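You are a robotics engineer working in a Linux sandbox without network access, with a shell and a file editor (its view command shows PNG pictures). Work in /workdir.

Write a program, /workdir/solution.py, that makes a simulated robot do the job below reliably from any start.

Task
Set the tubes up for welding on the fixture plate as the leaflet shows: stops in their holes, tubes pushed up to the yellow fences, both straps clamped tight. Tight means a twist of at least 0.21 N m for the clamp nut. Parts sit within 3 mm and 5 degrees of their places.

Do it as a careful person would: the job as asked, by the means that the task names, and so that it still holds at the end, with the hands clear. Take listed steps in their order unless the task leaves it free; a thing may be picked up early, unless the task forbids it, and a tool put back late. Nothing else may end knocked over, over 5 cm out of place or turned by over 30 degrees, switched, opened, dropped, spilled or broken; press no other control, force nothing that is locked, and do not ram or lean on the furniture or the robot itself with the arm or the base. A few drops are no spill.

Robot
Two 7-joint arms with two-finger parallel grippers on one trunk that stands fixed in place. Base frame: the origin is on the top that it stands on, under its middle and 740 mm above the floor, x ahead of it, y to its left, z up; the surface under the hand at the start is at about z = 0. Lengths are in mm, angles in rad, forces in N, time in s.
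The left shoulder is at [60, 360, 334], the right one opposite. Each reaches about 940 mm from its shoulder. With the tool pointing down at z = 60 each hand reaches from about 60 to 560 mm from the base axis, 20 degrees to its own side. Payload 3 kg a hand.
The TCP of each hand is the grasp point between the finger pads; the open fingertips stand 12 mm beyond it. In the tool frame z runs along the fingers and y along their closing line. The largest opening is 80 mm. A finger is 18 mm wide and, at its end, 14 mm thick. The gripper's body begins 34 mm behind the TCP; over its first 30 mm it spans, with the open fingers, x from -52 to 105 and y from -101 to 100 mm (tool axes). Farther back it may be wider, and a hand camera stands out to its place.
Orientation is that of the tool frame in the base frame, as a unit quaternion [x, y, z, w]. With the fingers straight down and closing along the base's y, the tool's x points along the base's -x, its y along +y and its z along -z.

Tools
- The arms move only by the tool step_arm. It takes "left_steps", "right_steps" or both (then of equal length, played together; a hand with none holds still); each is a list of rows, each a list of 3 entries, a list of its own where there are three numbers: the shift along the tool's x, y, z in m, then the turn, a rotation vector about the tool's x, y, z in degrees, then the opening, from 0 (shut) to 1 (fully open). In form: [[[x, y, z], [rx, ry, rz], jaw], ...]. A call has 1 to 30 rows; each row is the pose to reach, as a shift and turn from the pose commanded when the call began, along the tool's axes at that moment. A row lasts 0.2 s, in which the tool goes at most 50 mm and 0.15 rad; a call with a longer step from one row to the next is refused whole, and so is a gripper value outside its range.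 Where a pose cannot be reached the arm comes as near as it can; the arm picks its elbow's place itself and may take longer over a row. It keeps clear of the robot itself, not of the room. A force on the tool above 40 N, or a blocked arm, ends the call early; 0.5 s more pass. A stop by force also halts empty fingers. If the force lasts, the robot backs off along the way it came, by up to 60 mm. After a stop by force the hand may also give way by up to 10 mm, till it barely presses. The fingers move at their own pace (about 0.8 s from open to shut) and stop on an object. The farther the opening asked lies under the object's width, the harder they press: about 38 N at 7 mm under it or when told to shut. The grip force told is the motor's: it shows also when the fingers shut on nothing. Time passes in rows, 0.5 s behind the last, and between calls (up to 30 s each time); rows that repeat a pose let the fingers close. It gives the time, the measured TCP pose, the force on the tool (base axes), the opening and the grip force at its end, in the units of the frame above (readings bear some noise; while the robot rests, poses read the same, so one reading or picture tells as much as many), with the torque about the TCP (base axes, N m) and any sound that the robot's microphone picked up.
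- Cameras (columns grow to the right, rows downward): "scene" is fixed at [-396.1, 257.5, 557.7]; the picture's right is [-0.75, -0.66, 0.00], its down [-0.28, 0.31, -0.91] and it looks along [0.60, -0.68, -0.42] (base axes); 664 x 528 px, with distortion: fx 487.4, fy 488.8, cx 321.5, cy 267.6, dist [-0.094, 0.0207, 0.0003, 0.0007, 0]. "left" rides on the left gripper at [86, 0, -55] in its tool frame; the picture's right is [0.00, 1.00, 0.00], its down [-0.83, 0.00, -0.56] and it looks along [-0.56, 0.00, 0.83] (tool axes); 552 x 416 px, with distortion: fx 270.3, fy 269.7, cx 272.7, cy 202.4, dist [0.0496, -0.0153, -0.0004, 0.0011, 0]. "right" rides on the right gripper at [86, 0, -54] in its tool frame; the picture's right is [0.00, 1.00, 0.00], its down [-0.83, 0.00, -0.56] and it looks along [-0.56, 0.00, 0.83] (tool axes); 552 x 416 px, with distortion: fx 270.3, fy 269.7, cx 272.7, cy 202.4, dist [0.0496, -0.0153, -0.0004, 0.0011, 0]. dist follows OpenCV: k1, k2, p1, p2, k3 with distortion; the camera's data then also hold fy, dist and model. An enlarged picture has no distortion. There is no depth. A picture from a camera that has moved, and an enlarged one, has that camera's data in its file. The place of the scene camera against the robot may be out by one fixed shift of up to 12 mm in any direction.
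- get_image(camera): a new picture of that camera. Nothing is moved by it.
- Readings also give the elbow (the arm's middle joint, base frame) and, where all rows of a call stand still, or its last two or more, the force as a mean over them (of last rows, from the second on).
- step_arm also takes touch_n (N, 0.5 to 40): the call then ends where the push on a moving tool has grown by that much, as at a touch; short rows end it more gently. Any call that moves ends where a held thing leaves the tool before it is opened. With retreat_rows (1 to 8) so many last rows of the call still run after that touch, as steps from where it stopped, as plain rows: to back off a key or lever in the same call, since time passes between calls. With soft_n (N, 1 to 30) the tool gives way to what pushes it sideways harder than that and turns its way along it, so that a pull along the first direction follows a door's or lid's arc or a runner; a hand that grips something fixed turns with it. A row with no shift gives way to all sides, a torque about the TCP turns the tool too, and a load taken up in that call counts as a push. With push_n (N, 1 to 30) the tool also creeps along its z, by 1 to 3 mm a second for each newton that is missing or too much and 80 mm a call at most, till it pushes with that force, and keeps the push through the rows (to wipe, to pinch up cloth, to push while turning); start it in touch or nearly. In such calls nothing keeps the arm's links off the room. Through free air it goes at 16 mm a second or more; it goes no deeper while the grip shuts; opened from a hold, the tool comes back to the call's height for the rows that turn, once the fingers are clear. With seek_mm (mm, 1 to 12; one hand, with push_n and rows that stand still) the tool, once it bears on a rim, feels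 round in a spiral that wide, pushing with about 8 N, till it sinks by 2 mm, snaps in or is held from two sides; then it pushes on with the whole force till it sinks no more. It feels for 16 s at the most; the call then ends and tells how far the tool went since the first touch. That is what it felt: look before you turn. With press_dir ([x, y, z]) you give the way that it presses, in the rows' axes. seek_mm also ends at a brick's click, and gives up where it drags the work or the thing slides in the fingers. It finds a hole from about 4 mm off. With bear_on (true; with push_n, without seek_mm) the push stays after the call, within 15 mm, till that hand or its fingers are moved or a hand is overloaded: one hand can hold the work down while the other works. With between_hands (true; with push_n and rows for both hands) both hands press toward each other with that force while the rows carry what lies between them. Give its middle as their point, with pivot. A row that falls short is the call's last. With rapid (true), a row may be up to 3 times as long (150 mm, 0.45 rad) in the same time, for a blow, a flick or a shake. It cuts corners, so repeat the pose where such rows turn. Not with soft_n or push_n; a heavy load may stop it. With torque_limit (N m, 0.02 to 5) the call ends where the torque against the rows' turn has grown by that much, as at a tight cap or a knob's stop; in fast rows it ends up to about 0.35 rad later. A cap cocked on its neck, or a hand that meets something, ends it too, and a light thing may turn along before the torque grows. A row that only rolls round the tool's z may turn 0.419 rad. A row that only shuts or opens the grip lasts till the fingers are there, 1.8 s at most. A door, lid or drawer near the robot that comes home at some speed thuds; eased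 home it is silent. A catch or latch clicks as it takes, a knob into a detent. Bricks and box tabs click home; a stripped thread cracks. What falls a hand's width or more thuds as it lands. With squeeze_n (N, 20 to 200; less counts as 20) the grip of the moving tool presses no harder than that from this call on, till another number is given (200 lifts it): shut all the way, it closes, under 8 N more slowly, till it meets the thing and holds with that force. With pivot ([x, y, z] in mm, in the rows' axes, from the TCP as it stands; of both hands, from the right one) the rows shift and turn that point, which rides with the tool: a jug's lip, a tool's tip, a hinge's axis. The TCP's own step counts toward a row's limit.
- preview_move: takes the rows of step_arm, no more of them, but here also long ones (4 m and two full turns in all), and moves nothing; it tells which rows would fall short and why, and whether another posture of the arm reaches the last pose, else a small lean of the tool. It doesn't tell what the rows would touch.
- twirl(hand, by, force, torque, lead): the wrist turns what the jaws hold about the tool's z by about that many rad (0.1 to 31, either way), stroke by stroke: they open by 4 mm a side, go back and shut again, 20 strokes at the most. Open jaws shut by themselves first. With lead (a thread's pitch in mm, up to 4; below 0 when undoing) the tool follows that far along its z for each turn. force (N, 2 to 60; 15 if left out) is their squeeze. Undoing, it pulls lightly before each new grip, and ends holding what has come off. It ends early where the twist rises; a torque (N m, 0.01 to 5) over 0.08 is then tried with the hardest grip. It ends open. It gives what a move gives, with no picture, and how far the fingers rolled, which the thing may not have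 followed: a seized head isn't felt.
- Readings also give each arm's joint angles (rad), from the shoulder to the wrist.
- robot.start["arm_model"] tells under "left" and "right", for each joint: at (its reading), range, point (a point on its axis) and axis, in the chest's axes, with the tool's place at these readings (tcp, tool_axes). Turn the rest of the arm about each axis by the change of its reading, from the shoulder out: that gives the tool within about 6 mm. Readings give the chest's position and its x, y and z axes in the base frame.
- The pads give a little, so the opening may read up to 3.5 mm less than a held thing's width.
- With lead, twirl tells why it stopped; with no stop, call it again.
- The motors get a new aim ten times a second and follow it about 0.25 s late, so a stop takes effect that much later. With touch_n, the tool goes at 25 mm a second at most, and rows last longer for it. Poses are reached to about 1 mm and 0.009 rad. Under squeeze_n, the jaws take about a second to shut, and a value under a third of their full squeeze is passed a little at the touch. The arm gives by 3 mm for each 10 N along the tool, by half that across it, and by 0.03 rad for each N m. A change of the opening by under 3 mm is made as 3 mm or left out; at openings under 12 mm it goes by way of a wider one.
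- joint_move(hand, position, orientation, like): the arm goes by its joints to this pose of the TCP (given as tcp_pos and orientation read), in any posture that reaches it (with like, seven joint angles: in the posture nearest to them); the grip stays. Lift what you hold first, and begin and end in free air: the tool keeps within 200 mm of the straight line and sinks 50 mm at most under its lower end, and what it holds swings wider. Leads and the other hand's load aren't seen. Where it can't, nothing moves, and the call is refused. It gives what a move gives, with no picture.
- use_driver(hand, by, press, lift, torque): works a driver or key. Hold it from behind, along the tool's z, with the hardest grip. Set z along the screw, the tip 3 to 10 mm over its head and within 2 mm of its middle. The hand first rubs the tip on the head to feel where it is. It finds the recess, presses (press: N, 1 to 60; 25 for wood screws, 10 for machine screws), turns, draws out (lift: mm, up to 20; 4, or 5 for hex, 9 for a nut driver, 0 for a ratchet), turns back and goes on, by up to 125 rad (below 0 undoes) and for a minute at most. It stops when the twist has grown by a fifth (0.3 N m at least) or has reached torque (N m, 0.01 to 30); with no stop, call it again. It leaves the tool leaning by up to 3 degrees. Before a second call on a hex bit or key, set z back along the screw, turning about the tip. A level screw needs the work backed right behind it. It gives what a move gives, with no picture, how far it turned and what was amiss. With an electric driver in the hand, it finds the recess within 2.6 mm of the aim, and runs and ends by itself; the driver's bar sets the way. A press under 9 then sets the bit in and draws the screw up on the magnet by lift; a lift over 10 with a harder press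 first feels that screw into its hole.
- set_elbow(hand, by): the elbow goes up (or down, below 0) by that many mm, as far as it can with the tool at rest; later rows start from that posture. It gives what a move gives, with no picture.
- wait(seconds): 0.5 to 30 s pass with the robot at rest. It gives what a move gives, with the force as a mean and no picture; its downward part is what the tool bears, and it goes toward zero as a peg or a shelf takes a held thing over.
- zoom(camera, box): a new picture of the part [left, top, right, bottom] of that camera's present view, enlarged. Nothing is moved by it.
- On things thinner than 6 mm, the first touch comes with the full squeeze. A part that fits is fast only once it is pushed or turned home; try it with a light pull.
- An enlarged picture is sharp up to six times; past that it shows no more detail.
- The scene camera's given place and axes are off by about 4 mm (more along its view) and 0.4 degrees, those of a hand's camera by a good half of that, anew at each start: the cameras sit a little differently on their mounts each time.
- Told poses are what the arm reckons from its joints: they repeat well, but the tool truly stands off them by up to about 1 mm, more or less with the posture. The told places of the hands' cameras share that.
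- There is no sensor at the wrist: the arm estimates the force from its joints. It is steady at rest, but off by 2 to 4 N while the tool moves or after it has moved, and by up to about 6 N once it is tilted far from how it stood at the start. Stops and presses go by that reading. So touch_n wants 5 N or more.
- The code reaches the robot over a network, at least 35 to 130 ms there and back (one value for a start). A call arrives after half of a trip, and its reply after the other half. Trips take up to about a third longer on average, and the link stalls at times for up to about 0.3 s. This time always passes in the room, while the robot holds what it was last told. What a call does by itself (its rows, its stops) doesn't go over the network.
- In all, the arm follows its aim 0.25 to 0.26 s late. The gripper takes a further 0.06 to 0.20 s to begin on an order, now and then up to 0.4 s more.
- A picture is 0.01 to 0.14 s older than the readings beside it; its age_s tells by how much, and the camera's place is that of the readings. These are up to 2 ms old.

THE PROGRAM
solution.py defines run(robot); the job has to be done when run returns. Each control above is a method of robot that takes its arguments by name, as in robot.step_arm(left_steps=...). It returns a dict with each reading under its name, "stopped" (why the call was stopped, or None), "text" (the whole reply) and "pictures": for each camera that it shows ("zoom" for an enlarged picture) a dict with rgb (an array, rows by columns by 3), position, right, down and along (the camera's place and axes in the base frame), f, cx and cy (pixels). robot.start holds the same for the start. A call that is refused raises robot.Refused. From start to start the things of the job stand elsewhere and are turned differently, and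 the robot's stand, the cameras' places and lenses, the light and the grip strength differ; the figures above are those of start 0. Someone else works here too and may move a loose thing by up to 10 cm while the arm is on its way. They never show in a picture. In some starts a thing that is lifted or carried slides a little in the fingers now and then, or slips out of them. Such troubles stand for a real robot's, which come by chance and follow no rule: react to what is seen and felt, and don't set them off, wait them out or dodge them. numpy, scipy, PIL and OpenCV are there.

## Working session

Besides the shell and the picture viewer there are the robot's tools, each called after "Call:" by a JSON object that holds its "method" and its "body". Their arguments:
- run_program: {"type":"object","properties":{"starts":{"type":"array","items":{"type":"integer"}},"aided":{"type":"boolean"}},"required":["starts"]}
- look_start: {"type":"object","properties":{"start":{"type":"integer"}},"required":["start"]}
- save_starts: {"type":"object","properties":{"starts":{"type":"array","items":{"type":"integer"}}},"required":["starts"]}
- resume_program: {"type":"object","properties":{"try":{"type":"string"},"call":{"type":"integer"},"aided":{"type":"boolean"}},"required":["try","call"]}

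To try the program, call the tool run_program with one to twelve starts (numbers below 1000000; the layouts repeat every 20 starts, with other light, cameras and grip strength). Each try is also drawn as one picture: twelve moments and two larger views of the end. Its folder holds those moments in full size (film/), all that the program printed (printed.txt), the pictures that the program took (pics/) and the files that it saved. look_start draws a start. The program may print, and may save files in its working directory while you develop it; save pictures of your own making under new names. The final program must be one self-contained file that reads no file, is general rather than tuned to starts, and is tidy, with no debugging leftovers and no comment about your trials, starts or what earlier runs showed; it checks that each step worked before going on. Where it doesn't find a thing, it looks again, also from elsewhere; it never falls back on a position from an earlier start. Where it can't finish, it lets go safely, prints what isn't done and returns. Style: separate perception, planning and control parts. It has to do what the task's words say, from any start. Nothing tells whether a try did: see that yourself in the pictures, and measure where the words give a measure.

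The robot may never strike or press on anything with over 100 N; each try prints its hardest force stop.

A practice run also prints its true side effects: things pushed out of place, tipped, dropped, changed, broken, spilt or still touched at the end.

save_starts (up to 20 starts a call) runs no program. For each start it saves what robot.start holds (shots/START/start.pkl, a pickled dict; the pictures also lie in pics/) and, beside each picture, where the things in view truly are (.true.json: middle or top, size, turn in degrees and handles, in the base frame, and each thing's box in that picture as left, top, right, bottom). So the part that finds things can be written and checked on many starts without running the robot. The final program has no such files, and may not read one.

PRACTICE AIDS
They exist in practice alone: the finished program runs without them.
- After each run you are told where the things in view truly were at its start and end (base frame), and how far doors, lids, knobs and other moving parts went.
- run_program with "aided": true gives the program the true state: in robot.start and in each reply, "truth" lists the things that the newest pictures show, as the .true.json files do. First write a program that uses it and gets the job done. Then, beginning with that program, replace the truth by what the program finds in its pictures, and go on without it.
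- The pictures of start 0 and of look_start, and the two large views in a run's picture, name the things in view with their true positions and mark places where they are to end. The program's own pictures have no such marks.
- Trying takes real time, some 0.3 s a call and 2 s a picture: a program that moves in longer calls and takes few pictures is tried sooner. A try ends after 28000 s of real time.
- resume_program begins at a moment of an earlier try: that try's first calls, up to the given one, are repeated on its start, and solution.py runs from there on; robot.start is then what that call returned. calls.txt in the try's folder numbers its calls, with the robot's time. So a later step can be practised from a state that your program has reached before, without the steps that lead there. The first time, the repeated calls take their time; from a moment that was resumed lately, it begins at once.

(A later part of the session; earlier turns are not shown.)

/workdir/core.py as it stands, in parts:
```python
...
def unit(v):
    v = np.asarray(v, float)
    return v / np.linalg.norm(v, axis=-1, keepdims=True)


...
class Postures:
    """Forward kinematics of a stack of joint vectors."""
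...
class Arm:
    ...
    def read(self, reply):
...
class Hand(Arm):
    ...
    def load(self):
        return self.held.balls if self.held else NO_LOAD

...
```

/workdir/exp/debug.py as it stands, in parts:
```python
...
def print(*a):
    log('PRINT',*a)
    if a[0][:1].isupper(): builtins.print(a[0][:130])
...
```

```bash
cd /workdir && export OMP_NUM_THREADS=1 && cat > tools/legs.py <<'EOF'
import pickle,glob,sys,numpy as np
sys.path.insert(0,'.')
from core import *
np.set_printoptions(precision=2,suppress=True,linewidth=200)
L=[]
for f in sorted(glob.glob('runs/%s_start*/legs.pkl'%sys.argv[1])):
    for l in pickle.load(open(f,'rb')): L.append((f.split('/')[1],)+l)
print(len(L),'refused',sum(l[3] is None for l in L))
rows=[]
for r,a,like,b,held,dt,cpu,text in L:
    if b is None:
        print(r,'REF',np.array(like)-a,held,text[:150]); continue
    d=np.array(b)-a
    P=Postures(np.linspace(a,b,20)).p
    rows.append((np.abs(d).max(),np.linalg.norm(np.diff(P,axis=0),axis=1).sum(),dt-min(cpu,30),r,held,d,cpu,np.abs(np.array(b)-like).max()))
x=np.array([(r[0],r[1],r[2]) for r in rows])
import matplotlib
EOF
sed -i '$d' tools/legs.py; cat >> tools/legs.py <<'EOF'
for lo,hi in zip(np.arange(0,5,0.25),np.arange(0.25,5.1,0.25)):
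    m=(x[:,0]>=lo)&(x[:,0]<hi)
    if m.any(): print('%.2f'%lo,m.sum(),np.percentile(x[m,2]-2*x[m,0],[0,10,50,90,100]))
res=x[:,2]-2*x[:,0]
for i in np.argsort(-res)[:25]: print('%.1f'%res[i],rows[i][3:5],rows[i][5],'len %.0f cpu %.1f miss %.2f'%(rows[i][1],rows[i][6],rows[i][7]))
EOF
python3 tools/legs.py 051
```

```text
1654 refused 160
051_start212 REF [ 1.03 -0.15 -0.26 -0.09  1.48 -0.38  0.82] stop it found no way there; nothing moved
051_start212 REF [ 0.51 -0.07 -0.13 -0.04  0.74 -0.19  0.41] stop it found no way there; nothing moved
051_start212 REF [-1.41  0.38  1.22  0.11  0.    0.31  0.42] stop it found no way there; nothing moved
051_start212 REF [-0.89 -0.27  1.51 -0.34  0.27  0.54 -2.52] stop it found no way there; nothing moved
051_start212 REF [-0.7   0.47  0.44  0.33  0.33 -0.89 -1.13] stop it found no way there; nothing moved
051_start212 REF [-0.97 -0.21  0.92  0.14 -2.35 -0.38  0.47] stop it found no way there; nothing moved
051_start212 REF [-0.48 -0.1   0.45  0.07 -1.18 -0.19  0.24] stop it found no way there; nothing moved
051_start212 REF [-0.2   0.59 -0.39 -0.32 -2.39 -1.18 -1.15] long tube it found no way there; nothing moved
051_start212 REF [-0.03  0.3  -0.27 -0.16 -1.19 -0.59 -0.58] long tube it found no way there; nothing moved
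051_start212 REF [-0.01  0.15 -0.13 -0.08 -0.6  -0.29 -0.29] long tube it found no way there; nothing moved
051_start212 REF [ 0.4   0.03 -1.48  0.29 -1.08 -0.76  1.27] long tube it found no way there; nothing moved
051_start212 REF [ 0.23  0.02 -0.77  0.14 -0.55 -0.38  0.65] long tube it found no way there; nothing moved
051_start212 REF [-0.85  0.13  1.07 -0.18  2.91 -0.71 -0.08] short tube it found no way there; nothing moved
051_start212 REF [-0.44  0.07  0.55 -0.09  1.45 -0.36 -0.04] short tube it found no way there; nothing moved
051_start212 REF [-0.22  0.03  0.27 -0.04  0.72 -0.18 -0.02] short tube it found no way there; nothing moved
051_start212 REF [-0.55  0.04  0.96 -0.1   2.47 -0.78  0.99] short tube it found no way there; nothing moved
051_start212 REF [-0.3   0.02  0.5  -0.05  1.19 -0.39  0.54] short tube it found no way there; nothing moved
051_start212 REF [-0.97  0.17  0.74 -0.4   3.11 -0.59 -3.35] strap it found no way there; nothing moved
051_start212 REF [-0.46  0.08  0.34 -0.2   1.56 -0.28 -1.68] strap it found no way there; nothing moved
051_start212 REF [-0.26  0.62  0.83 -0.24  2.18 -1.22 -1.71] strap it found no way there; nothing moved
051_start212 REF [-0.2   0.3   0.49 -0.12  1.09 -0.6  -0.85] strap it found no way there; nothing moved
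051_start212 REF [-0.44 -0.06  1.14 -0.03  2.84 -0.78 -1.41] nut it found no way there; nothing moved
051_start212 REF [-0.23 -0.02  0.58 -0.02  1.47 -0.39 -0.75] nut it found no way there; nothing moved
051_start212 REF [-0.64 -0.07  0.48  0.04  1.58 -0.41 -1.88] nut it found no way there; nothing moved
051_start212 REF [-0.32 -0.03  0.24  0.02  0.79 -0.21 -0.94] nut it found no way there; nothing moved
051_start213 REF [-0.23  0.46  0.66 -0.1   2.06 -1.16 -2.1 ] stop it found no way there; nothing moved
051_start213 REF [-0.24  0.23  0.45 -0.05  1.04 -0.58 -1.06] stop it found no way there; nothing moved
051_start213 REF [ 0.22 -0.08  0.04  0.1  -2.31 -0.56  1.  ] stop it found no way there; nothing moved
051_start213 REF [ 0.13 -0.03 -0.    0.05 -1.19 -0.29  0.54] stop it found no way there; nothing moved
051_start213 REF [ 0.24  0.07 -0.38  0.28 -1.85 -1.12  0.56] stop it found no way there; nothing moved
051_start213 REF [ 0.11  0.04 -0.19  0.14 -0.93 -0.56  0.29] stop it found no way there; nothing moved
051_start213 REF [ 0.04 -0.24 -0.78  0.02 -1.34 -0.36 -1.51] long tube it found no way there; nothing moved
051_start213 REF [ 0.02 -0.12 -0.39  0.01 -0.67 -0.18 -0.76] long tube it found no way there; nothing moved
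051_start213 REF [-1.27  0.09  1.54  0.13  2.18 -0.79 -0.08] short tube it found no way there; nothing moved
051_start213 REF [-0.65  0.05  0.78  0.07  1.08 -0.4  -0.02] short tube it found no way there; nothing moved
051_start213 REF [-0.64  0.69  0.63 -0.26  2.05 -1.17 -2.17] strap it found no way there; nothing moved
051_start213 REF [-0.37  0.34  0.37 -0.13  1.05 -0.58 -1.11] strap it found no way there; nothing moved
051_start213 REF [-0.52 -0.15  0.82  0.21  2.73 -0.92  0.6 ] strap it found no way there; nothing moved
051_start213 REF [-0.29 -0.07  0.44  0.1   1.36 -0.47  0.3 ] strap it found no way there; nothing moved
051_start213 REF [-1.19 -0.09  1.4   0.08  2.79 -0.8  -0.78] nut it found no way there; nothing moved
051_start213 REF [-0.66 -0.04  0.76  0.04  1.38 -0.41 -0.38] nut it found no way there; nothing moved
051_start214 REF [-0.35 -0.52  0.34  0.09 -2.46 -0.81  1.46] stop it found no way there; nothing moved
051_start214 REF [-0.23 -0.26  0.22  0.05 -1.22 -0.41  0.72] stop it found no way there; nothing moved
051_start214 REF [ 0.26  0.43  0.39  0.02 -0.9  -0.3   1.71] stop it found no way there; nothing moved
051_start214 REF [ 0.02 -0.18 -0.24  0.28 -3.15 -0.83  0.8 ] stop it found no way there; nothing moved
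051_start214 REF [-0.01 -0.09 -0.1   0.13 -1.6  -0.41  0.41] stop it found no way there; nothing moved
051_start214 REF [ 0.2   0.14  0.04  0.04 -1.08 -0.59  0.71] stop it found no way there; nothing moved
051_start214 REF [ 0.06 -0.7   0.96  0.26  1.51  1.48 -3.03] stop it found no way there; nothing moved
051_start214 REF [ 0.66 -0.97 -0.03  0.34  0.7   0.88 -2.43] stop it found no way there; nothing moved
051_start214 REF [ 0.33 -0.48 -0.01  0.17  0.35  0.44 -1.21] stop it found no way there; nothing moved
051_start214 REF [ 0.62 -0.03 -0.09 -0.   -1.16  0.24 -0.45] stop it found no way there; nothing moved
051_start214 REF [-0.14  0.05 -1.05 -0.52 -2.18 -0.42 -0.52] long tube it found no way there; nothing moved
051_start214 REF [ 0.05  0.02 -0.65 -0.26 -1.09 -0.22 -0.26] long tube it found no way there; nothing moved
051_start214 REF [-0.02  0.83  0.46 -0.52  2.1  -1.2   1.09] short tube it found no way there; nothing moved
051_start214 REF [-0.11  0.41  0.33 -0.26  1.06 -0.6   0.54] short tube it found no way there; nothing moved
051_start214 REF [ 0.27  0.1   0.58 -0.19  1.51 -0.31  0.4 ] strap it found no way there; nothing moved
051_start214 REF [ 0.13  0.05  0.29 -0.1   0.76 -0.15  0.2 ] strap it found no way there; nothing moved
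051_start214 REF [ 1.6  -0.12 -1.38  0.12 -2.82 -0.81  1.51] nut it found no way there; nothing moved
051_start214 REF [ 0.83 -0.05 -0.72  0.06 -1.37 -0.41  0.72] nut it found no way there; nothing moved
051_start215 REF [ 1.29 -0.24 -0.56  0.08  1.49 -0.44 -0.02] stop it found no way there; nothing moved
051_start215 REF [ 0.65 -0.12 -0.28  0.04  0.75 -0.22 -0.01] stop it found no way there; nothing moved
051_start215 REF [-1.4   0.38  1.2   0.11  0.    0.32  0.41] stop it found no way there; nothing moved
051_start215 REF [ 0.05  0.18  0.31 -0.07 -1.72 -0.49 -0.06] stop it found no way there; nothing moved
051_start215 REF [ 0.86  0.49 -1.07 -0.42 -2.62 -1.01 -0.01] long tube it found no way there; nothing moved
051_start215 REF [ 0.6   0.25 -0.71 -0.21 -1.31 -0.5  -0.01] long tube it found no way there; nothing moved
051_start215 REF [ 0.07 -0.66 -1.1   0.19 -1.77 -0.67  1.39] long tube it found no way there; nothing moved
051_start215 REF [ 0.13 -0.33 -0.64  0.09 -0.91 -0.33  0.72] long tube it found no way there; nothing moved
051_start215 REF [ 0.35  0.29 -0.28 -0.03 -0.24 -0.03  0.86] long tube it found no way there; nothing moved
051_start215 REF [-0.35 -0.15 -0.15  0.34 -0.   -0.14 -2.29] short tube it found no way there; nothing moved
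051_start215 REF [-0.64  0.08  1.49 -0.24  2.26 -0.65  0.42] short tube it found no way there; nothing moved
051_start215 REF [-0.36  0.04  0.78 -0.12  1.14 -0.34  0.2 ] short tube it found no way there; nothing moved
051_start215 REF [-1.15  0.18  0.9  -0.4   3.   -0.59 -3.27] strap it found no way there; nothing moved
051_start215 REF [-0.57  0.09  0.44 -0.21  1.57 -0.3  -1.7 ] strap it found no way there; nothing moved
051_start215 REF [-0.61 -0.04  1.12  0.01  2.87 -0.81 -1.1 ] nut it found no way there; nothing moved
051_start215 REF [-0.3  -0.02  0.56 -0.    1.47 -0.41 -0.57] nut it found no way there; nothing moved
051_start215 REF [ 1.28 -0.1  -1.42  0.07 -2.68 -0.81  1.82] nut it found no way there; nothing moved
051_start215 REF [ 0.64 -0.05 -0.71  0.04 -1.33 -0.41  0.9 ] nut it found no way there; nothing moved
051_start216 REF [-0.63 -0.06  0.9  -0.61 -0.07  0.79  0.81] stop it found no way there; nothing moved
051_start216 REF [ 0.1   0.17  0.13  0.68  0.18 -0.83  0.38] stop it found no way there; nothing moved
051_start216 REF [ 0.31 -0.28  0.23 -0.24 -1.96 -0.43 -0.39] stop it found no way there; nothing moved
051_start216 REF [ 0.03 -0.66  0.44 -0.14 -1.03  0.2   0.68] stop it found no way there; nothing moved
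051_start216 REF [-1.83  0.59  1.65  0.02 -2.96 -0.35  0.74] stop it found no way there; nothing moved
051_start216 REF [-0.93  0.29  0.84  0.01 -1.48 -0.17  0.37] stop it found no way there; nothing moved
051_start216 REF [ 1.05 -0.75 -1.07  0.11 -1.96 -0.49  2.63] long tube it found no way there; nothing moved
051_start216 REF [ 0.03 -0.14 -0.32  0.34  1.45  0.6   1.24] short tube it found no way there; nothing moved
051_start216 REF [ 0.01 -0.07 -0.16  0.17  0.73  0.3   0.62] short tube it found no way there; nothing moved
051_start216 REF [-0.48  0.02  0.77 -0.08  2.09 -0.72  0.27] short tube it found no way there; nothing moved
051_start216 REF [-0.25  0.01  0.4  -0.04  1.03 -0.36  0.15] short tube it found no way there; nothing moved
051_start216 REF [ 0.07  0.55  0.61 -0.14  1.99 -1.25 -1.46] strap it found no way there; nothing moved
051_start216 REF [-0.05  0.27  0.39 -0.07  1.02 -0.63 -0.75] strap it found no way there; nothing moved
051_start216 REF [ 1.84 -0.09 -1.6   0.05 -2.58 -0.8   1.31] nut it found no way there; nothing moved
051_start216 REF [ 0.98 -0.03 -0.86  0.02 -1.33 -0.41  0.7 ] nut it found no way there; nothing moved
051_start217 REF [ 0.34 -0.12 -0.76  0.28 -2.73 -0.81  2.6 ] stop it found no way there; nothing moved
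051_start217 REF [ 0.15 -0.06 -0.36  0.14 -1.38 -0.4   1.31] stop it found no way there; nothing moved
051_start217 REF [ 2.35 -0.04 -1.19  0.43 -1.76 -0.38 -4.28] stop it found no way there; nothing moved
051_start217 REF [ 1.18 -0.02 -0.6   0.21 -0.88 -0.19 -2.14] stop it found no way there; nothing moved
051_start217 REF [ 0.56 -0.03 -0.27  0.09 -0.49 -0.08 -1.03] stop it found no way there; nothing moved
051_start217 REF [ 1.17 -0.03 -0.59  0.22 -0.87 -0.18 -2.15] stop it found no way there; nothing moved
051_start217 REF [ 0.25 -0.4  -0.07  0.17  0.6   0.8  -2.22] stop it found no way there; nothing moved
051_start217 REF [-0.2   0.29  0.26  0.02  0.16 -0.84 -0.59] short tube it found no way there; nothing moved
051_start217 REF [-1.02  0.71  0.45 -0.58 -1.86 -0.5   0.82] strap it found no way there; nothing moved
051_start217 REF [-0.48  0.36  0.2  -0.3  -0.98 -0.25  0.46] strap it found no way there; nothing moved
051_start217 REF [-0.2  -0.12  0.98  0.25  1.57  0.01 -0.5 ] strap it found no way there; nothing moved
051_start217 REF [-0.23 -0.    0.55  0.29  2.24 -1.08  0.11] strap it found no way there; nothing moved
051_start217 REF [-0.16  0.    0.33  0.14  1.12 -0.56  0.04] strap it found no way there; nothing moved
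051_start217 REF [ 0.78 -0.07 -0.62  0.07 -1.49 -0.42  0.62] nut it found no way there; nothing moved
051_start219 REF [ 0.74 -0.07 -0.28 -0.08 -1.37 -0.27 -0.38] stop it found no way there; nothing moved
051_start219 REF [ 0.04  0.31  0.56  0.25  1.05 -0.51 -1.08] stop it found no way there; nothing moved
051_start219 REF [-0.15 -0.56  0.73 -0.06  0.18  1.35 -2.44] stop it found no way there; nothing moved
051_start219 REF [ 0.61  0.13 -0.46 -0.51 -1.55  0.7   1.08] long tube it found no way there; nothing moved
051_start219 REF [ 0.27  0.06 -0.2  -0.24 -0.79  0.38  0.56] long tube it found no way there; nothing moved
051_start219 REF [-1.03  0.44  0.73  0.13  1.02 -0.98 -0.35] long tube it found no way there; nothing moved
051_start219 REF [ 0.55 -0.05 -0.28  0.25 -1.25  0.31  0.57] long tube it found no way there; nothing moved
051_start219 REF [-0.54 -0.44  0.42  0.46  1.46 -0.34 -1.13] long tube it found no way there; nothing moved
051_start219 REF [ 0.7  -0.06 -0.33  0.15 -1.03  0.36  1.55] long tube it found no way there; nothing moved
051_start219 REF [-0.32 -0.62  0.47 -0.11  1.95  1.51 -3.53] stop it found no way there; nothing moved
051_start219 REF [-0.16 -0.31  0.23 -0.06  0.97  0.76 -1.76] stop it found no way there; nothing moved
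051_start219 REF [-0.42 -0.3  -0.43  0.02 -2.21  0.84 -0.67] long tube it found no way there; nothing moved
051_start219 REF [-0.21 -0.15 -0.21  0.01 -1.1   0.42 -0.33] long tube it found no way there; nothing moved
051_start219 REF [ 0.73 -0.47 -0.47  0.47  0.62 -0.86  0.04] long tube it found no way there; nothing moved
051_start219 REF [-0.28  0.42 -0.4   0.09  0.95  0.05 -0.07] long tube it found no way there; nothing moved
051_start219 REF [-1.18  0.13  1.47  0.09  2.21 -0.77 -0.03] short tube it found no way there; nothing moved
051_start219 REF [-0.65  0.08  0.78  0.06  1.04 -0.4   0.04] short tube it found no way there; nothing moved
051_start219 REF [-1.49  0.59  0.77 -0.31 -1.77 -0.54  0.53] strap it found no way there; nothing moved
051_start219 REF [-0.72  0.31  0.36 -0.17 -0.93 -0.28  0.32] strap it found no way there; nothing moved
051_start219 REF [-0.06 -0.2  -0.16  0.22 -2.63 -0.45  2.16] short tube it found no way there; nothing moved
051_start219 REF [-0.05 -0.09 -0.07  0.09 -1.41 -0.22  1.16] short tube it found no way there; nothing moved
051_start219 REF [-0.22 -0.13  1.    0.26  1.57  0.03 -0.51] strap it found no way there; nothing moved
051_start219 REF [-1.06 -0.06  1.38  0.01  2.8  -0.76 -0.69] nut it found no way there; nothing moved
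051_start219 REF [-0.55 -0.02  0.71  0.    1.42 -0.39 -0.36] nut it found no way there; nothing moved
051_start238 REF [-0.27  0.62  0.03  0.01 -2.12 -1.26  1.11] stop it found no way there; nothing moved
051_start238 REF [-0.14  0.31  0.02  0.   -1.07 -0.63  0.56] stop it found no way there; nothing moved
051_start238 REF [ 0.45  0.3   0.16 -0.07  1.2  -0.61 -1.11] stop it found no way there; nothing moved
051_start238 REF [ 0.28  0.16  0.01 -0.06  0.68 -0.31 -0.64] stop it found no way there; nothing moved
051_start238 REF [-0.43  0.35  0.62  0.34 -2.59 -0.98 -2.47] stop it found no way there; nothing moved
051_start238 REF [-0.49  0.17  0.59  0.17 -1.3  -0.49 -1.23] stop it found no way there; nothing moved
051_start238 REF [-0.25  0.09  0.29  0.08 -0.65 -0.25 -0.62] stop it found no way there; nothing moved
051_start238 REF [-0.26  0.09  0.31  0.08 -0.66 -0.24 -0.6 ] stop it found no way there; nothing moved
051_start238 REF [-0.51 -0.03  0.92  0.09  2.71 -0.65 -1.28] stop it found no way there; nothing moved
051_start238 REF [-0.24 -0.01  0.45  0.04  1.4  -0.33 -0.69] stop it found no way there; nothing moved
051_start238 REF [ 0.4   0.11 -0.83 -0.25 -1.88 -0.59  4.24] stop it found no way there; nothing moved
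051_start238 REF [ 0.17  0.06 -0.39 -0.13 -0.98 -0.29  2.15] stop it found no way there; nothing moved
051_start238 REF [ 0.08  0.03 -0.19 -0.06 -0.49 -0.15  1.08] stop it found no way there; nothing moved
051_start238 REF [ 0.04 -0.89 -0.03  0.19  2.07  0.86 -2.97] stop it found no way there; nothing moved
051_start238 REF [ 0.02 -0.44 -0.02  0.09  1.04  0.43 -1.48] stop it found no way there; nothing moved
051_start238 REF [ 0.25  0.28 -1.06 -0.21 -2.79 -0.57  0.16] long tube it found no way there; nothing moved
051_start238 REF [ 0.14  0.14 -0.55 -0.1  -1.38 -0.29  0.07] long tube it found no way there; nothing moved
051_start238 REF [ 0.36 -0.24 -0.45  0.15  0.75  0.03  0.37] long tube it found no way there; nothing moved
051_start238 REF [-0.39  0.8   0.73 -0.48  2.08 -1.09  1.04] short tube it found no way there; nothing moved
051_start238 REF [-0.26  0.39  0.43 -0.24  1.03 -0.53  0.54] short tube it found no way there; nothing moved
051_start238 REF [-0.01  0.02  0.53 -0.03  2.91 -0.69  0.71] short tube it found no way there; nothing moved
051_start238 REF [-0.03  0.01  0.29 -0.02  1.48 -0.35  0.33] short tube it found no way there; nothing moved
051_start238 REF [-0.29  0.45  0.83 -0.24  1.04 -0.62  0.5 ] strap it found no way there; nothing moved
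051_start238 REF [ 1.58 -0.74 -0.93  0.46  1.87 -0.9  -1.31] strap it found no way there; nothing moved
051_start238 REF [ 0.9  -0.36 -0.57  0.22  0.98 -0.44 -0.69] strap it found no way there; nothing moved
051_start238 REF [-0.5  -0.29  0.86  0.2  -2.31 -0.74 -0.35] nut it found no way there; nothing moved
051_start238 REF [-0.28 -0.14  0.46  0.1  -1.18 -0.37 -0.16] nut it found no way there; nothing moved
051_start238 REF [-1.67 -0.53  0.82  0.18 -2.21 -0.79  0.91] nut it found no way there; nothing moved
051_start238 REF [-0.83 -0.26  0.41  0.09 -1.11 -0.39  0.45] nut it found no way there; nothing moved
051_start238 REF [-1.21 -0.27  0.79  0.09 -1.1  -0.4   0.44] nut it found no way there; nothing moved
0.00 118 [0.55 0.64 0.72 0.83 0.9 ]
0.25 173 [0.34 0.46 0.62 0.88 1.7 ]
0.50 223 [0.17 0.29 0.45 0.72 1.7 ]
0.75 175 [0.01 0.15 0.31 0.67 1.29]
1.00 206 [-0.13 -0.05  0.13  0.45  1.62]
1.25 229 [-0.31 -0.19 -0.09  0.11  1.4 ]
1.50 111 [-0.44 -0.33 -0.21  0.22  1.11]
1.75 41 [-0.62 -0.57 -0.41  0.07  0.81]
2.00 50 [-0.78 -0.66 -0.55 -0.41 -0.01]
2.25 34 [-0.95 -0.86 -0.73 -0.31  0.07]
2.50 66 [-1.11 -1.01 -0.91 -0.81 -0.06]
2.75 26 [-1.24 -1.23 -1.12 -1.01 -0.2 ]
3.00 10 [-1.44 -1.35 -1.23 -1.1  -0.66]
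3.25 6 [-1.54 -1.52 -1.45 -1.36 -1.28]
3.50 3 [-1.71 -1.7  -1.65 -1.48 -1.44]
3.75 4 [-1.67 -1.66 -1.63 -1.62 -1.61]
4.00 3 [-1.97 -1.95 -1.85 -1.83 -1.82]
4.25 4 [-2.21 -2.07 -1.57 -1.35 -1.32]
4.50 5 [-2.36 -2.33 -2.19 -2.16 -2.14]
4.75 5 [-2.5  -2.49 -2.44 -2.4  -2.38]
1.7 ('051_start216', 'stop') [-0.27 -0.04  0.41 -0.29 -0.09  0.4   0.48] len 281 cpu 0.0 miss 0.08
1.7 ('051_start212', None) [-0.35  0.1  -0.33  0.02 -0.5  -0.21  0.05] len 423 cpu 0.1 miss 0.30
1.6 ('051_start217', 'stop') [ 0.61  0.01 -0.32  0.12 -0.39 -0.11 -1.11] len 184 cpu 0.1 miss 0.05
1.5 ('051_start213', None) [-0.21  0.36 -0.33 -0.22 -0.37 -0.23 -0.4 ] len 277 cpu 0.2 miss 0.05
1.4 ('051_start216', None) [ 0.01 -0.11 -0.73  0.27 -0.71 -0.24 -0.06] len 490 cpu 0.1 miss 0.41
1.4 ('051_start219', 'long tube') [-0.29 -0.28  0.22  0.16  0.06  0.08  0.  ] len 115 cpu 0.0 miss 0.07
1.4 ('051_start212', 'stop') [-0.34 -0.14  0.65 -0.17  0.14  0.27 -1.26] len 260 cpu 0.5 miss 0.11
1.4 ('051_start217', None) [-0.24  0.17  0.29 -0.17  0.36 -0.01  0.05] len 100 cpu 0.0 miss 0.00
1.4 ('051_start216', None) [-0.41  0.07 -0.27 -0.05 -0.21 -0.16 -0.11] len 142 cpu 0.0 miss 0.01
1.4 ('051_start213', 'stop') [ 0.36 -0.1  -0.    0.03  0.18  0.05  0.2 ] len 102 cpu 0.0 miss 0.27
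1.4 ('051_start216', None) [-0.12 -0.04 -0.38  0.08 -0.37 -0.   -0.4 ] len 234 cpu 0.0 miss 0.01
1.4 ('051_start217', None) [-0.35 -0.62  0.15 -0.49  0.37  0.51  0.32] len 433 cpu 2.2 miss 0.08
1.4 ('051_start217', 'nut') [ 0.72  0.38 -0.52  0.6   0.72  0.04 -0.28] len 207 cpu 0.0 miss 0.01
1.4 ('051_start215', None) [-0.15  0.03 -0.36 -0.07 -0.38  0.01 -0.41] len 233 cpu 0.0 miss 0.02
1.3 ('051_start212', None) [-0.41  0.45 -0.58 -0.44  0.04  0.02 -0.38] len 432 cpu 0.0 miss 0.00
1.3 ('051_start216', None) [-0.06 -0.03 -0.02  0.33  0.29 -0.22 -0.16] len 156 cpu 0.0 miss 0.01
1.3 ('051_start238', 'stop') [ 0.06  0.18  0.03  0.17 -1.29 -0.49 -1.23] len 169 cpu 0.0 miss 0.28
1.3 ('051_start216', 'short tube') [-0.04 -0.06 -0.1   0.16  0.69  0.31  0.65] len 141 cpu 0.0 miss 0.02
1.3 ('051_start214', None) [ 0.02  0.37 -0.55 -0.02 -0.19 -0.34 -0.33] len 381 cpu 0.0 miss 0.01
1.3 ('051_start214', None) [-0.2   0.23 -0.28 -0.2  -0.31 -0.09 -0.39] len 233 cpu 0.0 miss 0.06
1.3 ('051_start215', None) [-0.33 -0.3  -0.27  0.1   0.53  0.16  0.04] len 260 cpu 0.0 miss 0.05
1.3 ('051_start214', 'long tube') [-0.5   0.01 -0.48  0.15 -0.06 -0.12 -0.02] len 433 cpu 0.0 miss 0.03
1.3 ('051_start217', 'strap') [-0.08 -0.05  0.46  0.11  0.75  0.   -0.22] len 221 cpu 0.0 miss 0.03
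1.3 ('051_start216', None) [ 0.61  0.74  0.42 -0.84 -0.19  0.12  0.38] len 662 cpu 0.0 miss 0.05
1.3 ('051_start214', None) [-0.24  0.34 -0.27 -0.26 -0.32 -0.18 -0.4 ] len 233 cpu 0.0 miss 0.01
```

```bash
cd /workdir && export OMP_NUM_THREADS=1 && cat > tools/legs2.py <<'EOF'
import pickle,glob,sys,numpy as np
sys.path.insert(0,'.')
from core import *
np.set_printoptions(precision=2,suppress=True,linewidth=200)
L=[]
for f in sorted(glob.glob('runs/%s_start*/legs.pkl'%sys.argv[1])):
    for l in pickle.load(open(f,'rb')): L.append((f.split('/')[1],)+l)
ang=lambda a,b:np.degrees(np.arccos(np.clip(a@b,-1,1)))
F=[]
for r,a,like,b,held,dt,cpu,text in L:
    e=like if b is None else b
    A=Postures(np.linspace(a,e,20)); up=A.R[:,2,:]
    d=np.abs(np.array(e)-a)
    F.append((b is None,held is not None,ang(up[0],up[-1]),ang(up,up[0]).max(),np.minimum(ang(up,up[0]),ang(up,up[-1])).max(),d.max(),(dt or 0)-min(cpu,30),np.linalg.norm(np.diff(A.p,axis=0),axis=1).sum(),*d))
F=np.array(F)
H=F[F[:,1]>0]
for c,n in((2,'end tilt'),(3,'max tilt from start')):
    print(n)
    for lo in range(0,60,3):
        m=(H[:,c]>=lo)&(H[:,c]<lo+3)
        if m.any(): 
            ok=m&(H[:,0]==0)
            print(lo,int(ok.sum()),'ref',int((m&(H[:,0]>0)).sum()),np.percentile(H[ok,6]-1.28*H[ok,5],[0,50,90,100]) if ok.any() else '')
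EOF
python3 tools/legs2.py 051
```

```text
end tilt
0 18 ref 17 [0.72 0.93 1.46 1.63]
3 31 ref 1 [0.68 0.87 1.18 1.88]
6 44 ref 9 [0.65 0.86 1.03 1.23]
9 46 ref 10 [0.72 0.9  1.22 2.01]
12 55 ref 12 [0.7  0.88 1.11 2.06]
15 42 ref 6 [0.65 0.89 1.12 1.24]
18 50 ref 16 [0.65 0.93 1.38 1.73]
21 54 ref 15 [0.63 0.99 1.35 2.31]
24 39 ref 15 [0.77 0.92 1.15 2.2 ]
27 26 ref 10 [0.73 0.99 1.39 1.81]
30 16 ref 7 [0.71 1.   1.46 1.6 ]
33 5 ref 10 [0.78 0.93 1.07 1.1 ]
36 18 ref 5 [0.83 0.97 1.52 1.63]
39 8 ref 4 [0.89 1.09 1.21 1.31]
42 6 ref 4 [0.75 1.1  2.23 2.42]
45 6 ref 4 [0.81 1.01 1.05 1.07]
48 6 ref 2 [0.83 1.04 1.67 2.24]
51 2 ref 2 [0.97 1.01 1.03 1.04]
54 5 ref 1 [0.82 0.92 1.38 1.65]
57 5 ref 1 [0.83 0.9  0.97 1.01]
max tilt from start
0 13 ref 0 [0.72 0.85 1.08 1.63]
3 33 ref 2 [0.68 0.88 1.17 1.88]
6 45 ref 7 [0.65 0.87 1.09 1.54]
9 47 ref 5 [0.72 0.9  1.19 2.01]
12 52 ref 9 [0.7  0.87 1.08 1.22]
15 43 ref 6 [0.65 0.89 1.16 2.06]
18 52 ref 20 [0.65 0.95 1.41 1.94]
21 55 ref 22 [0.63 0.99 1.34 2.31]
24 39 ref 22 [0.77 0.92 1.15 2.2 ]
27 26 ref 16 [0.73 0.99 1.39 1.81]
30 16 ref 8 [0.71 1.   1.46 1.6 ]
33 5 ref 9 [0.78 0.93 1.07 1.1 ]
36 17 ref 5 [0.83 0.94 1.4  1.52]
39 8 ref 3 [0.89 1.09 1.21 1.31]
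42 7 ref 4 [0.75 1.14 2.19 2.42]
45 6 ref 4 [0.81 1.01 1.05 1.07]
48 6 ref 4 [0.83 1.04 1.67 2.24]
51 2 ref 2 [0.97 1.01 1.03 1.04]
54 5 ref 1 [0.82 0.92 1.38 1.65]
57 5 ref 1 [0.83 0.9  0.97 1.01]
```

```bash
cd /workdir && export OMP_NUM_THREADS=1 && cat > tools/legs2.py <<'EOF'
import pickle,glob,sys,numpy as np
sys.path.insert(0,'.')
from core import *
from scipy.spatial.transform import Slerp
np.set_printoptions(precision=2,suppress=True,linewidth=200)
L=[]
for f in sorted(glob.glob('runs/%s_start*/legs.pkl'%sys.argv[1])):
    for l in pickle.load(open(f,'rb')): L.append((f.split('/')[1],)+l)
ang=lambda a,b:np.degrees(np.arccos(np.clip((a*b).sum(-1),-1,1)))
F=[];Y=[];T=[]
for r,a,like,b,held,dt,cpu,text in L:
    if held is None: continue
    e=like if b is None else b
    s=np.linspace(0,1,21); A=Postures(np.linspace(a,e,21)); up=A.R[:,2,:]; z=A.R[:,:,2]
    S=Slerp([0,1],Rotation.from_matrix(A.R[[0,-1]]))(s).as_matrix()
    tilt=ang(z,np.array([0,0,-1.]))
    f=dict(over=tilt.max()-max(tilt[0],tilt[-1]),under=min(tilt[0],tilt[-1])-tilt.min(),
      upslerp=ang(up,S[:,2,:]).max(),zslerp=ang(z,S[:,:,2]).max(),
      rot=np.degrees(np.linalg.norm(Rotation.from_matrix(A.R@S.transpose(0,2,1)).as_rotvec(),axis=1)).max(),
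      upex=(ang(up,up[0])+ang(up,up[-1])).max()-ang(up[0],up[-1]), zex=(ang(z,z[0])+ang(z,z[-1])).max()-ang(z[0],z[-1]),
      upmin=np.minimum(ang(up,up[0]),ang(up,up[-1])).max(), zmin=np.minimum(ang(z,z[0]),ang(z,z[-1])).max(),
      lin=np.abs(tilt-(tilt[0]+s*(tilt[-1]-tilt[0]))).max(),
      uparc=np.degrees(np.abs(np.arcsin(up@unit(np.cross(up[0],up[-1])+1e-9)))).max(),
      uplerp=ang(up,np.array([unit(up[0]*(1-t)+up[-1]*t) for t in s])).max(),
      dq=np.abs(np.array(e)-a).max())
    F.append(f);Y.append(b is None);T.append((dt or 0)-min(cpu,30)-1.28*f['dq'])
Y=np.array(Y);T=np.array(T)
for k in F[0]:
    v=np.array([f[k] for f in F]); print(k,'auc %.3f'%(v[Y][:,None]>v[~Y][None]).mean(),'ref',np.percentile(v[Y],[0,2,10,50]),'ok',np.percentile(v[~Y],[50,90,98,100]))
pickle.dump((F,Y,T),open('/tmp/legs.pkl','wb'))
EOF
python3 tools/legs2.py 051
```

```text
over auc 0.550 ref [0.   0.   0.   0.33] ok [0.   0.18 2.52 7.08]
under auc 0.176 ref [0. 0. 0. 0.] ok [ 0.    0.26  9.37 23.08]
upslerp auc 0.850 ref [0.67 1.28 2.65 7.17] ok [ 1.58  7.02 14.72 24.09]
zslerp auc 0.851 ref [0.88 1.3  2.66 6.9 ] ok [ 1.62  7.04 14.31 26.74]
rot auc 0.845 ref [0.89 1.32 2.75 7.53] ok [  1.75   7.63  15.72 179.96]
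upex auc 0.821 ref [0.01 0.07 0.47 4.45] ok [ 0.4   4.89 12.56 23.31]
zex auc 0.815 ref [0.   0.02 0.28 3.27] ok [ 0.31  3.6  10.42 28.05]
upmin auc 0.735 ref [ 2.96  4.03  7.08 16.94] ok [ 9.55 20.62 32.47 44.56]
zmin auc 0.706 ref [ 0.98  2.45  5.8  14.05] ok [ 8.86 20.07 34.78 59.72]
lin auc 0.831 ref [0.06 0.32 1.52 5.03] ok [ 1.12  5.3  12.55 37.14]
uparc auc 0.812 ref [0.15 0.52 1.87 7.45] ok [ 1.66  7.9  13.71 30.66]
uplerp auc 0.861 ref [2.33 2.57 4.01 8.85] ok [ 2.15  8.76 15.55 30.66]
dq auc 0.841 ref [0.6  0.69 0.86 1.48] ok [0.73 1.52 2.27 4.32]
```

```bash
cd /workdir && export OMP_NUM_THREADS=1 && python3 - <<'EOF'
s=open('tools/legs2.py').read()
s=s.replace("      dq=","""      slin=(tilt-(tilt[0]+s*(tilt[-1]-tilt[0]))).max(),
      from0=ang(up,up[0]).max()-ang(up[0],up[-1]), from1=ang(up,up[-1]).max()-ang(up[0],up[-1]),
      fromb=max(ang(up,up[0]).max(),ang(up,up[-1]).max())-ang(up[0],up[-1]),
      zfrom0=ang(z,z[0]).max()-ang(z[0],z[-1]),
      sink=min(A.p[0,2],A.p[-1,2])-A.p[:,2].min(), t0=tilt[0],t1=tilt[-1],dt=tilt[-1]-tilt[0],
      dq=""")
open('tools/legs2.py','w').write(s)
EOF
python3 tools/legs2.py 051 | tail -10
```

```text
slin auc 0.787 ref [0.   0.   0.   4.58] ok [ 0.47  3.71  6.02 11.23]
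from0 auc 0.304 ref [0. 0. 0. 0.] ok [0.   0.   2.59 6.88]
from1 auc 0.363 ref [0. 0. 0. 0.] ok [0.   0.   2.68 7.08]
fromb auc 0.459 ref [0. 0. 0. 0.] ok [0.   0.03 4.12 7.08]
zfrom0 auc 0.291 ref [0. 0. 0. 0.] ok [0.   0.   1.7  7.03]
sink auc 0.300 ref [0. 0. 0. 0.] ok [ 0.    1.2   6.43 22.45]
t0 auc 0.519 ref [ 0.05  0.11  0.32 22.65] ok [20.2  43.29 62.63 77.11]
t1 auc 0.386 ref [ 0.02  0.02  0.06 15.01] ok [20.2  43.29 62.63 77.11]
dt auc 0.428 ref [-67.18 -48.55 -25.46  -3.55] ok [-1.57 23.06 38.27 70.26]
dq auc 0.841 ref [0.6  0.69 0.86 1.48] ok [0.73 1.52 2.27 4.32]
```

```bash
cd /workdir && export OMP_NUM_THREADS=1 && python3 - <<'EOF'
import pickle,numpy as np
F,Y,T=pickle.load(open('/tmp/legs.pkl','rb'))
ks=['uplerp','upslerp','slin','lin','over','under','t0','t1','dq']
print(ks)
print('refused, smallest uplerp')
for i in sorted(np.where(Y)[0],key=lambda i:F[i]['uplerp'])[:18]: print(*['%6.1f'%F[i][k] for k in ks])
print('ok, biggest uplerp')
for i in sorted(np.where(~Y)[0],key=lambda i:-F[i]['uplerp'])[:30]: print(*['%6.1f'%F[i][k] for k in ks],'T %.1f'%T[i])
v=np.array([f['uplerp'] for f in F])
for lo,hi in ((0,1),(1,1.5),(1.5,2),(2,2.5),(2.5,3),(3,4),(4,5),(5,7),(7,10),(10,40)):
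    m=(v>=lo)&(v<hi); print(lo,hi,m.sum(),'ref',Y[m].sum(),np.percentile(T[m&~Y],[10,50,90,100]).round(2))
EOF
```

```text
['uplerp', 'upslerp', 'slin', 'lin', 'over', 'under', 't0', 't1', 'dq']
refused, smallest uplerp
   2.3    1.3    1.3    1.3    0.6    0.0   27.7   26.2    0.7
   2.5    3.7    1.6    1.6    0.0    0.0   13.1   34.1    1.2
   2.5    1.2    1.7    1.7    0.0    0.0   29.1   21.0    0.6
   2.5    1.3    0.7    0.7    0.2    0.0   16.6   18.1    1.1
   2.7    2.1    0.0    3.0    0.0    2.4   16.5   14.9    0.7
   2.7    2.7    1.6    1.6    0.0    0.0   24.7   18.1    0.9
   2.7    2.2    2.2    2.2    1.6    0.0   29.9   28.8    0.7
   2.9    1.3    0.7    0.7    0.0    0.0   36.4   15.2    0.8
   2.9    2.0    2.2    2.2    1.3    0.0   23.1   25.5    1.2
   2.9    2.8    2.1    2.1    0.4    0.0   17.9   12.5    1.0
   3.2    2.0    1.1    1.1    1.0    0.0   23.9   24.0    0.8
   3.3    3.3    3.2    3.2    0.0    0.0   48.4   71.0    0.8
   3.3    3.7    2.4    2.4    1.3    0.0   27.2   24.3    1.2
   3.3    3.1    2.5    2.5    0.3    0.0   19.1   11.7    1.1
   3.4    3.1    2.6    2.6    0.3    0.0   28.4   34.5    0.9
   4.0    3.2    3.1    3.1    0.5    0.0   18.5   10.3    1.0
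   4.0    4.7    1.2    1.2    0.0    0.0   29.0   15.0    0.9
   4.0    4.2    3.3    3.3    0.6    0.0   22.3   15.0    1.4
ok, biggest uplerp
  30.7   22.6   10.8   10.8    0.0    0.0    0.1   70.4    1.9 T 2.2
  23.8   24.1    0.0   10.1    0.0    4.1   43.9   15.2    3.2 T 1.6
  23.4    5.8    3.3    3.3    0.5    0.0   18.1   30.8    1.3 T 2.2
  22.7   22.1    1.5   17.1    0.0   10.8   57.0   27.3    2.3 T 0.9
  21.7   11.5    2.8    2.8    0.0    0.0    0.1   68.8    2.3 T 1.5
  19.6   16.0    1.7    1.7    0.0    0.0   43.3   56.1    1.7 T 1.2
  17.7    9.8    3.4    3.4    0.0    0.0    0.4   29.9    1.6 T 1.4
  17.0   11.2    0.0   16.0    0.0   14.7   33.4   30.1    1.5 T 0.9
  16.7   20.3    0.0    1.9    0.0    0.0    0.4   22.2    3.6 T 1.2
  16.0    5.3    4.0    4.0    0.0    0.0    0.1   37.8    1.9 T 0.9
  15.5    4.9    3.9    3.9    0.0    0.0    0.4   37.7    1.9 T 1.1
  15.2    7.2    2.0    4.5    0.0    1.5   56.7   38.0    1.6 T 1.2
  14.8   15.3    2.9    2.9    0.4    0.0   65.8   55.5    1.8 T 0.9
  14.6    7.6    0.3    0.3    0.0    0.0   31.5    0.2    2.0 T 0.9
  14.2   15.6   11.2   11.2    4.9    0.0    0.4   13.0    1.5 T 1.9
  13.8    7.4    0.0    0.3    0.0    0.0   28.1    0.0    2.2 T 1.3
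  13.6   14.5    0.0    0.9    0.0    0.0   14.8    0.1    4.3 T 1.4
  13.5    7.0    0.0    0.4    0.0    0.0    3.5   41.7    1.5 T 1.0
  13.1   14.6    9.1    9.1    2.5    0.0    0.4   13.2    1.5 T 2.1
  13.0   10.0    5.3    5.3    0.1    0.0   37.4   15.1    1.6 T 0.9
  12.9   12.9    0.0    6.2    0.0    0.0    0.4   24.3    1.7 T 1.0
  12.7    9.2    0.0    0.4    0.0    0.0    2.9   31.9    2.1 T 0.9
  12.4    6.9    3.1    3.1    0.0    0.0    0.4   27.8    1.3 T 1.0
  11.9   12.8    0.0    1.8    0.0    0.0   42.8   29.7    1.6 T 0.9
  11.9    8.1    0.0   25.0    0.0   19.3   31.9   20.4    1.8 T 1.0
  11.8    6.5    5.5    5.5    4.5    0.0   36.3   38.6    1.2 T 1.3
  11.3    7.5    0.0    2.7    0.0    0.0   37.2   26.2    1.5 T 1.1
  11.0   10.6    0.0    3.5    0.0    0.0    0.4   55.0    2.5 T 0.9
  10.8   10.8    0.6    0.6    0.0    0.0   21.7    0.2    1.2 T 1.1
  10.8   20.1    0.0   37.1    0.0   23.1   62.6   30.1    2.3 T 0.8
0 1 96 ref 0 [0.74 0.87 1.05 1.65]
1 1.5 75 ref 0 [0.75 0.87 1.05 1.83]
1.5 2 57 ref 0 [0.76 0.87 1.05 1.2 ]
2 2.5 46 ref 1 [0.76 0.88 1.23 1.46]
2.5 3 28 ref 9 [0.83 1.02 1.37 1.41]
3 4 34 ref 6 [0.77 0.91 1.1  1.18]
4 5 47 ref 14 [0.81 1.01 1.6  2.05]
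5 7 89 ref 32 [0.84 1.02 1.53 1.88]
7 10 67 ref 22 [0.87 1.05 1.3  2.42]
10 40 111 ref 74 [0.88 1.06 1.99 2.24]
```

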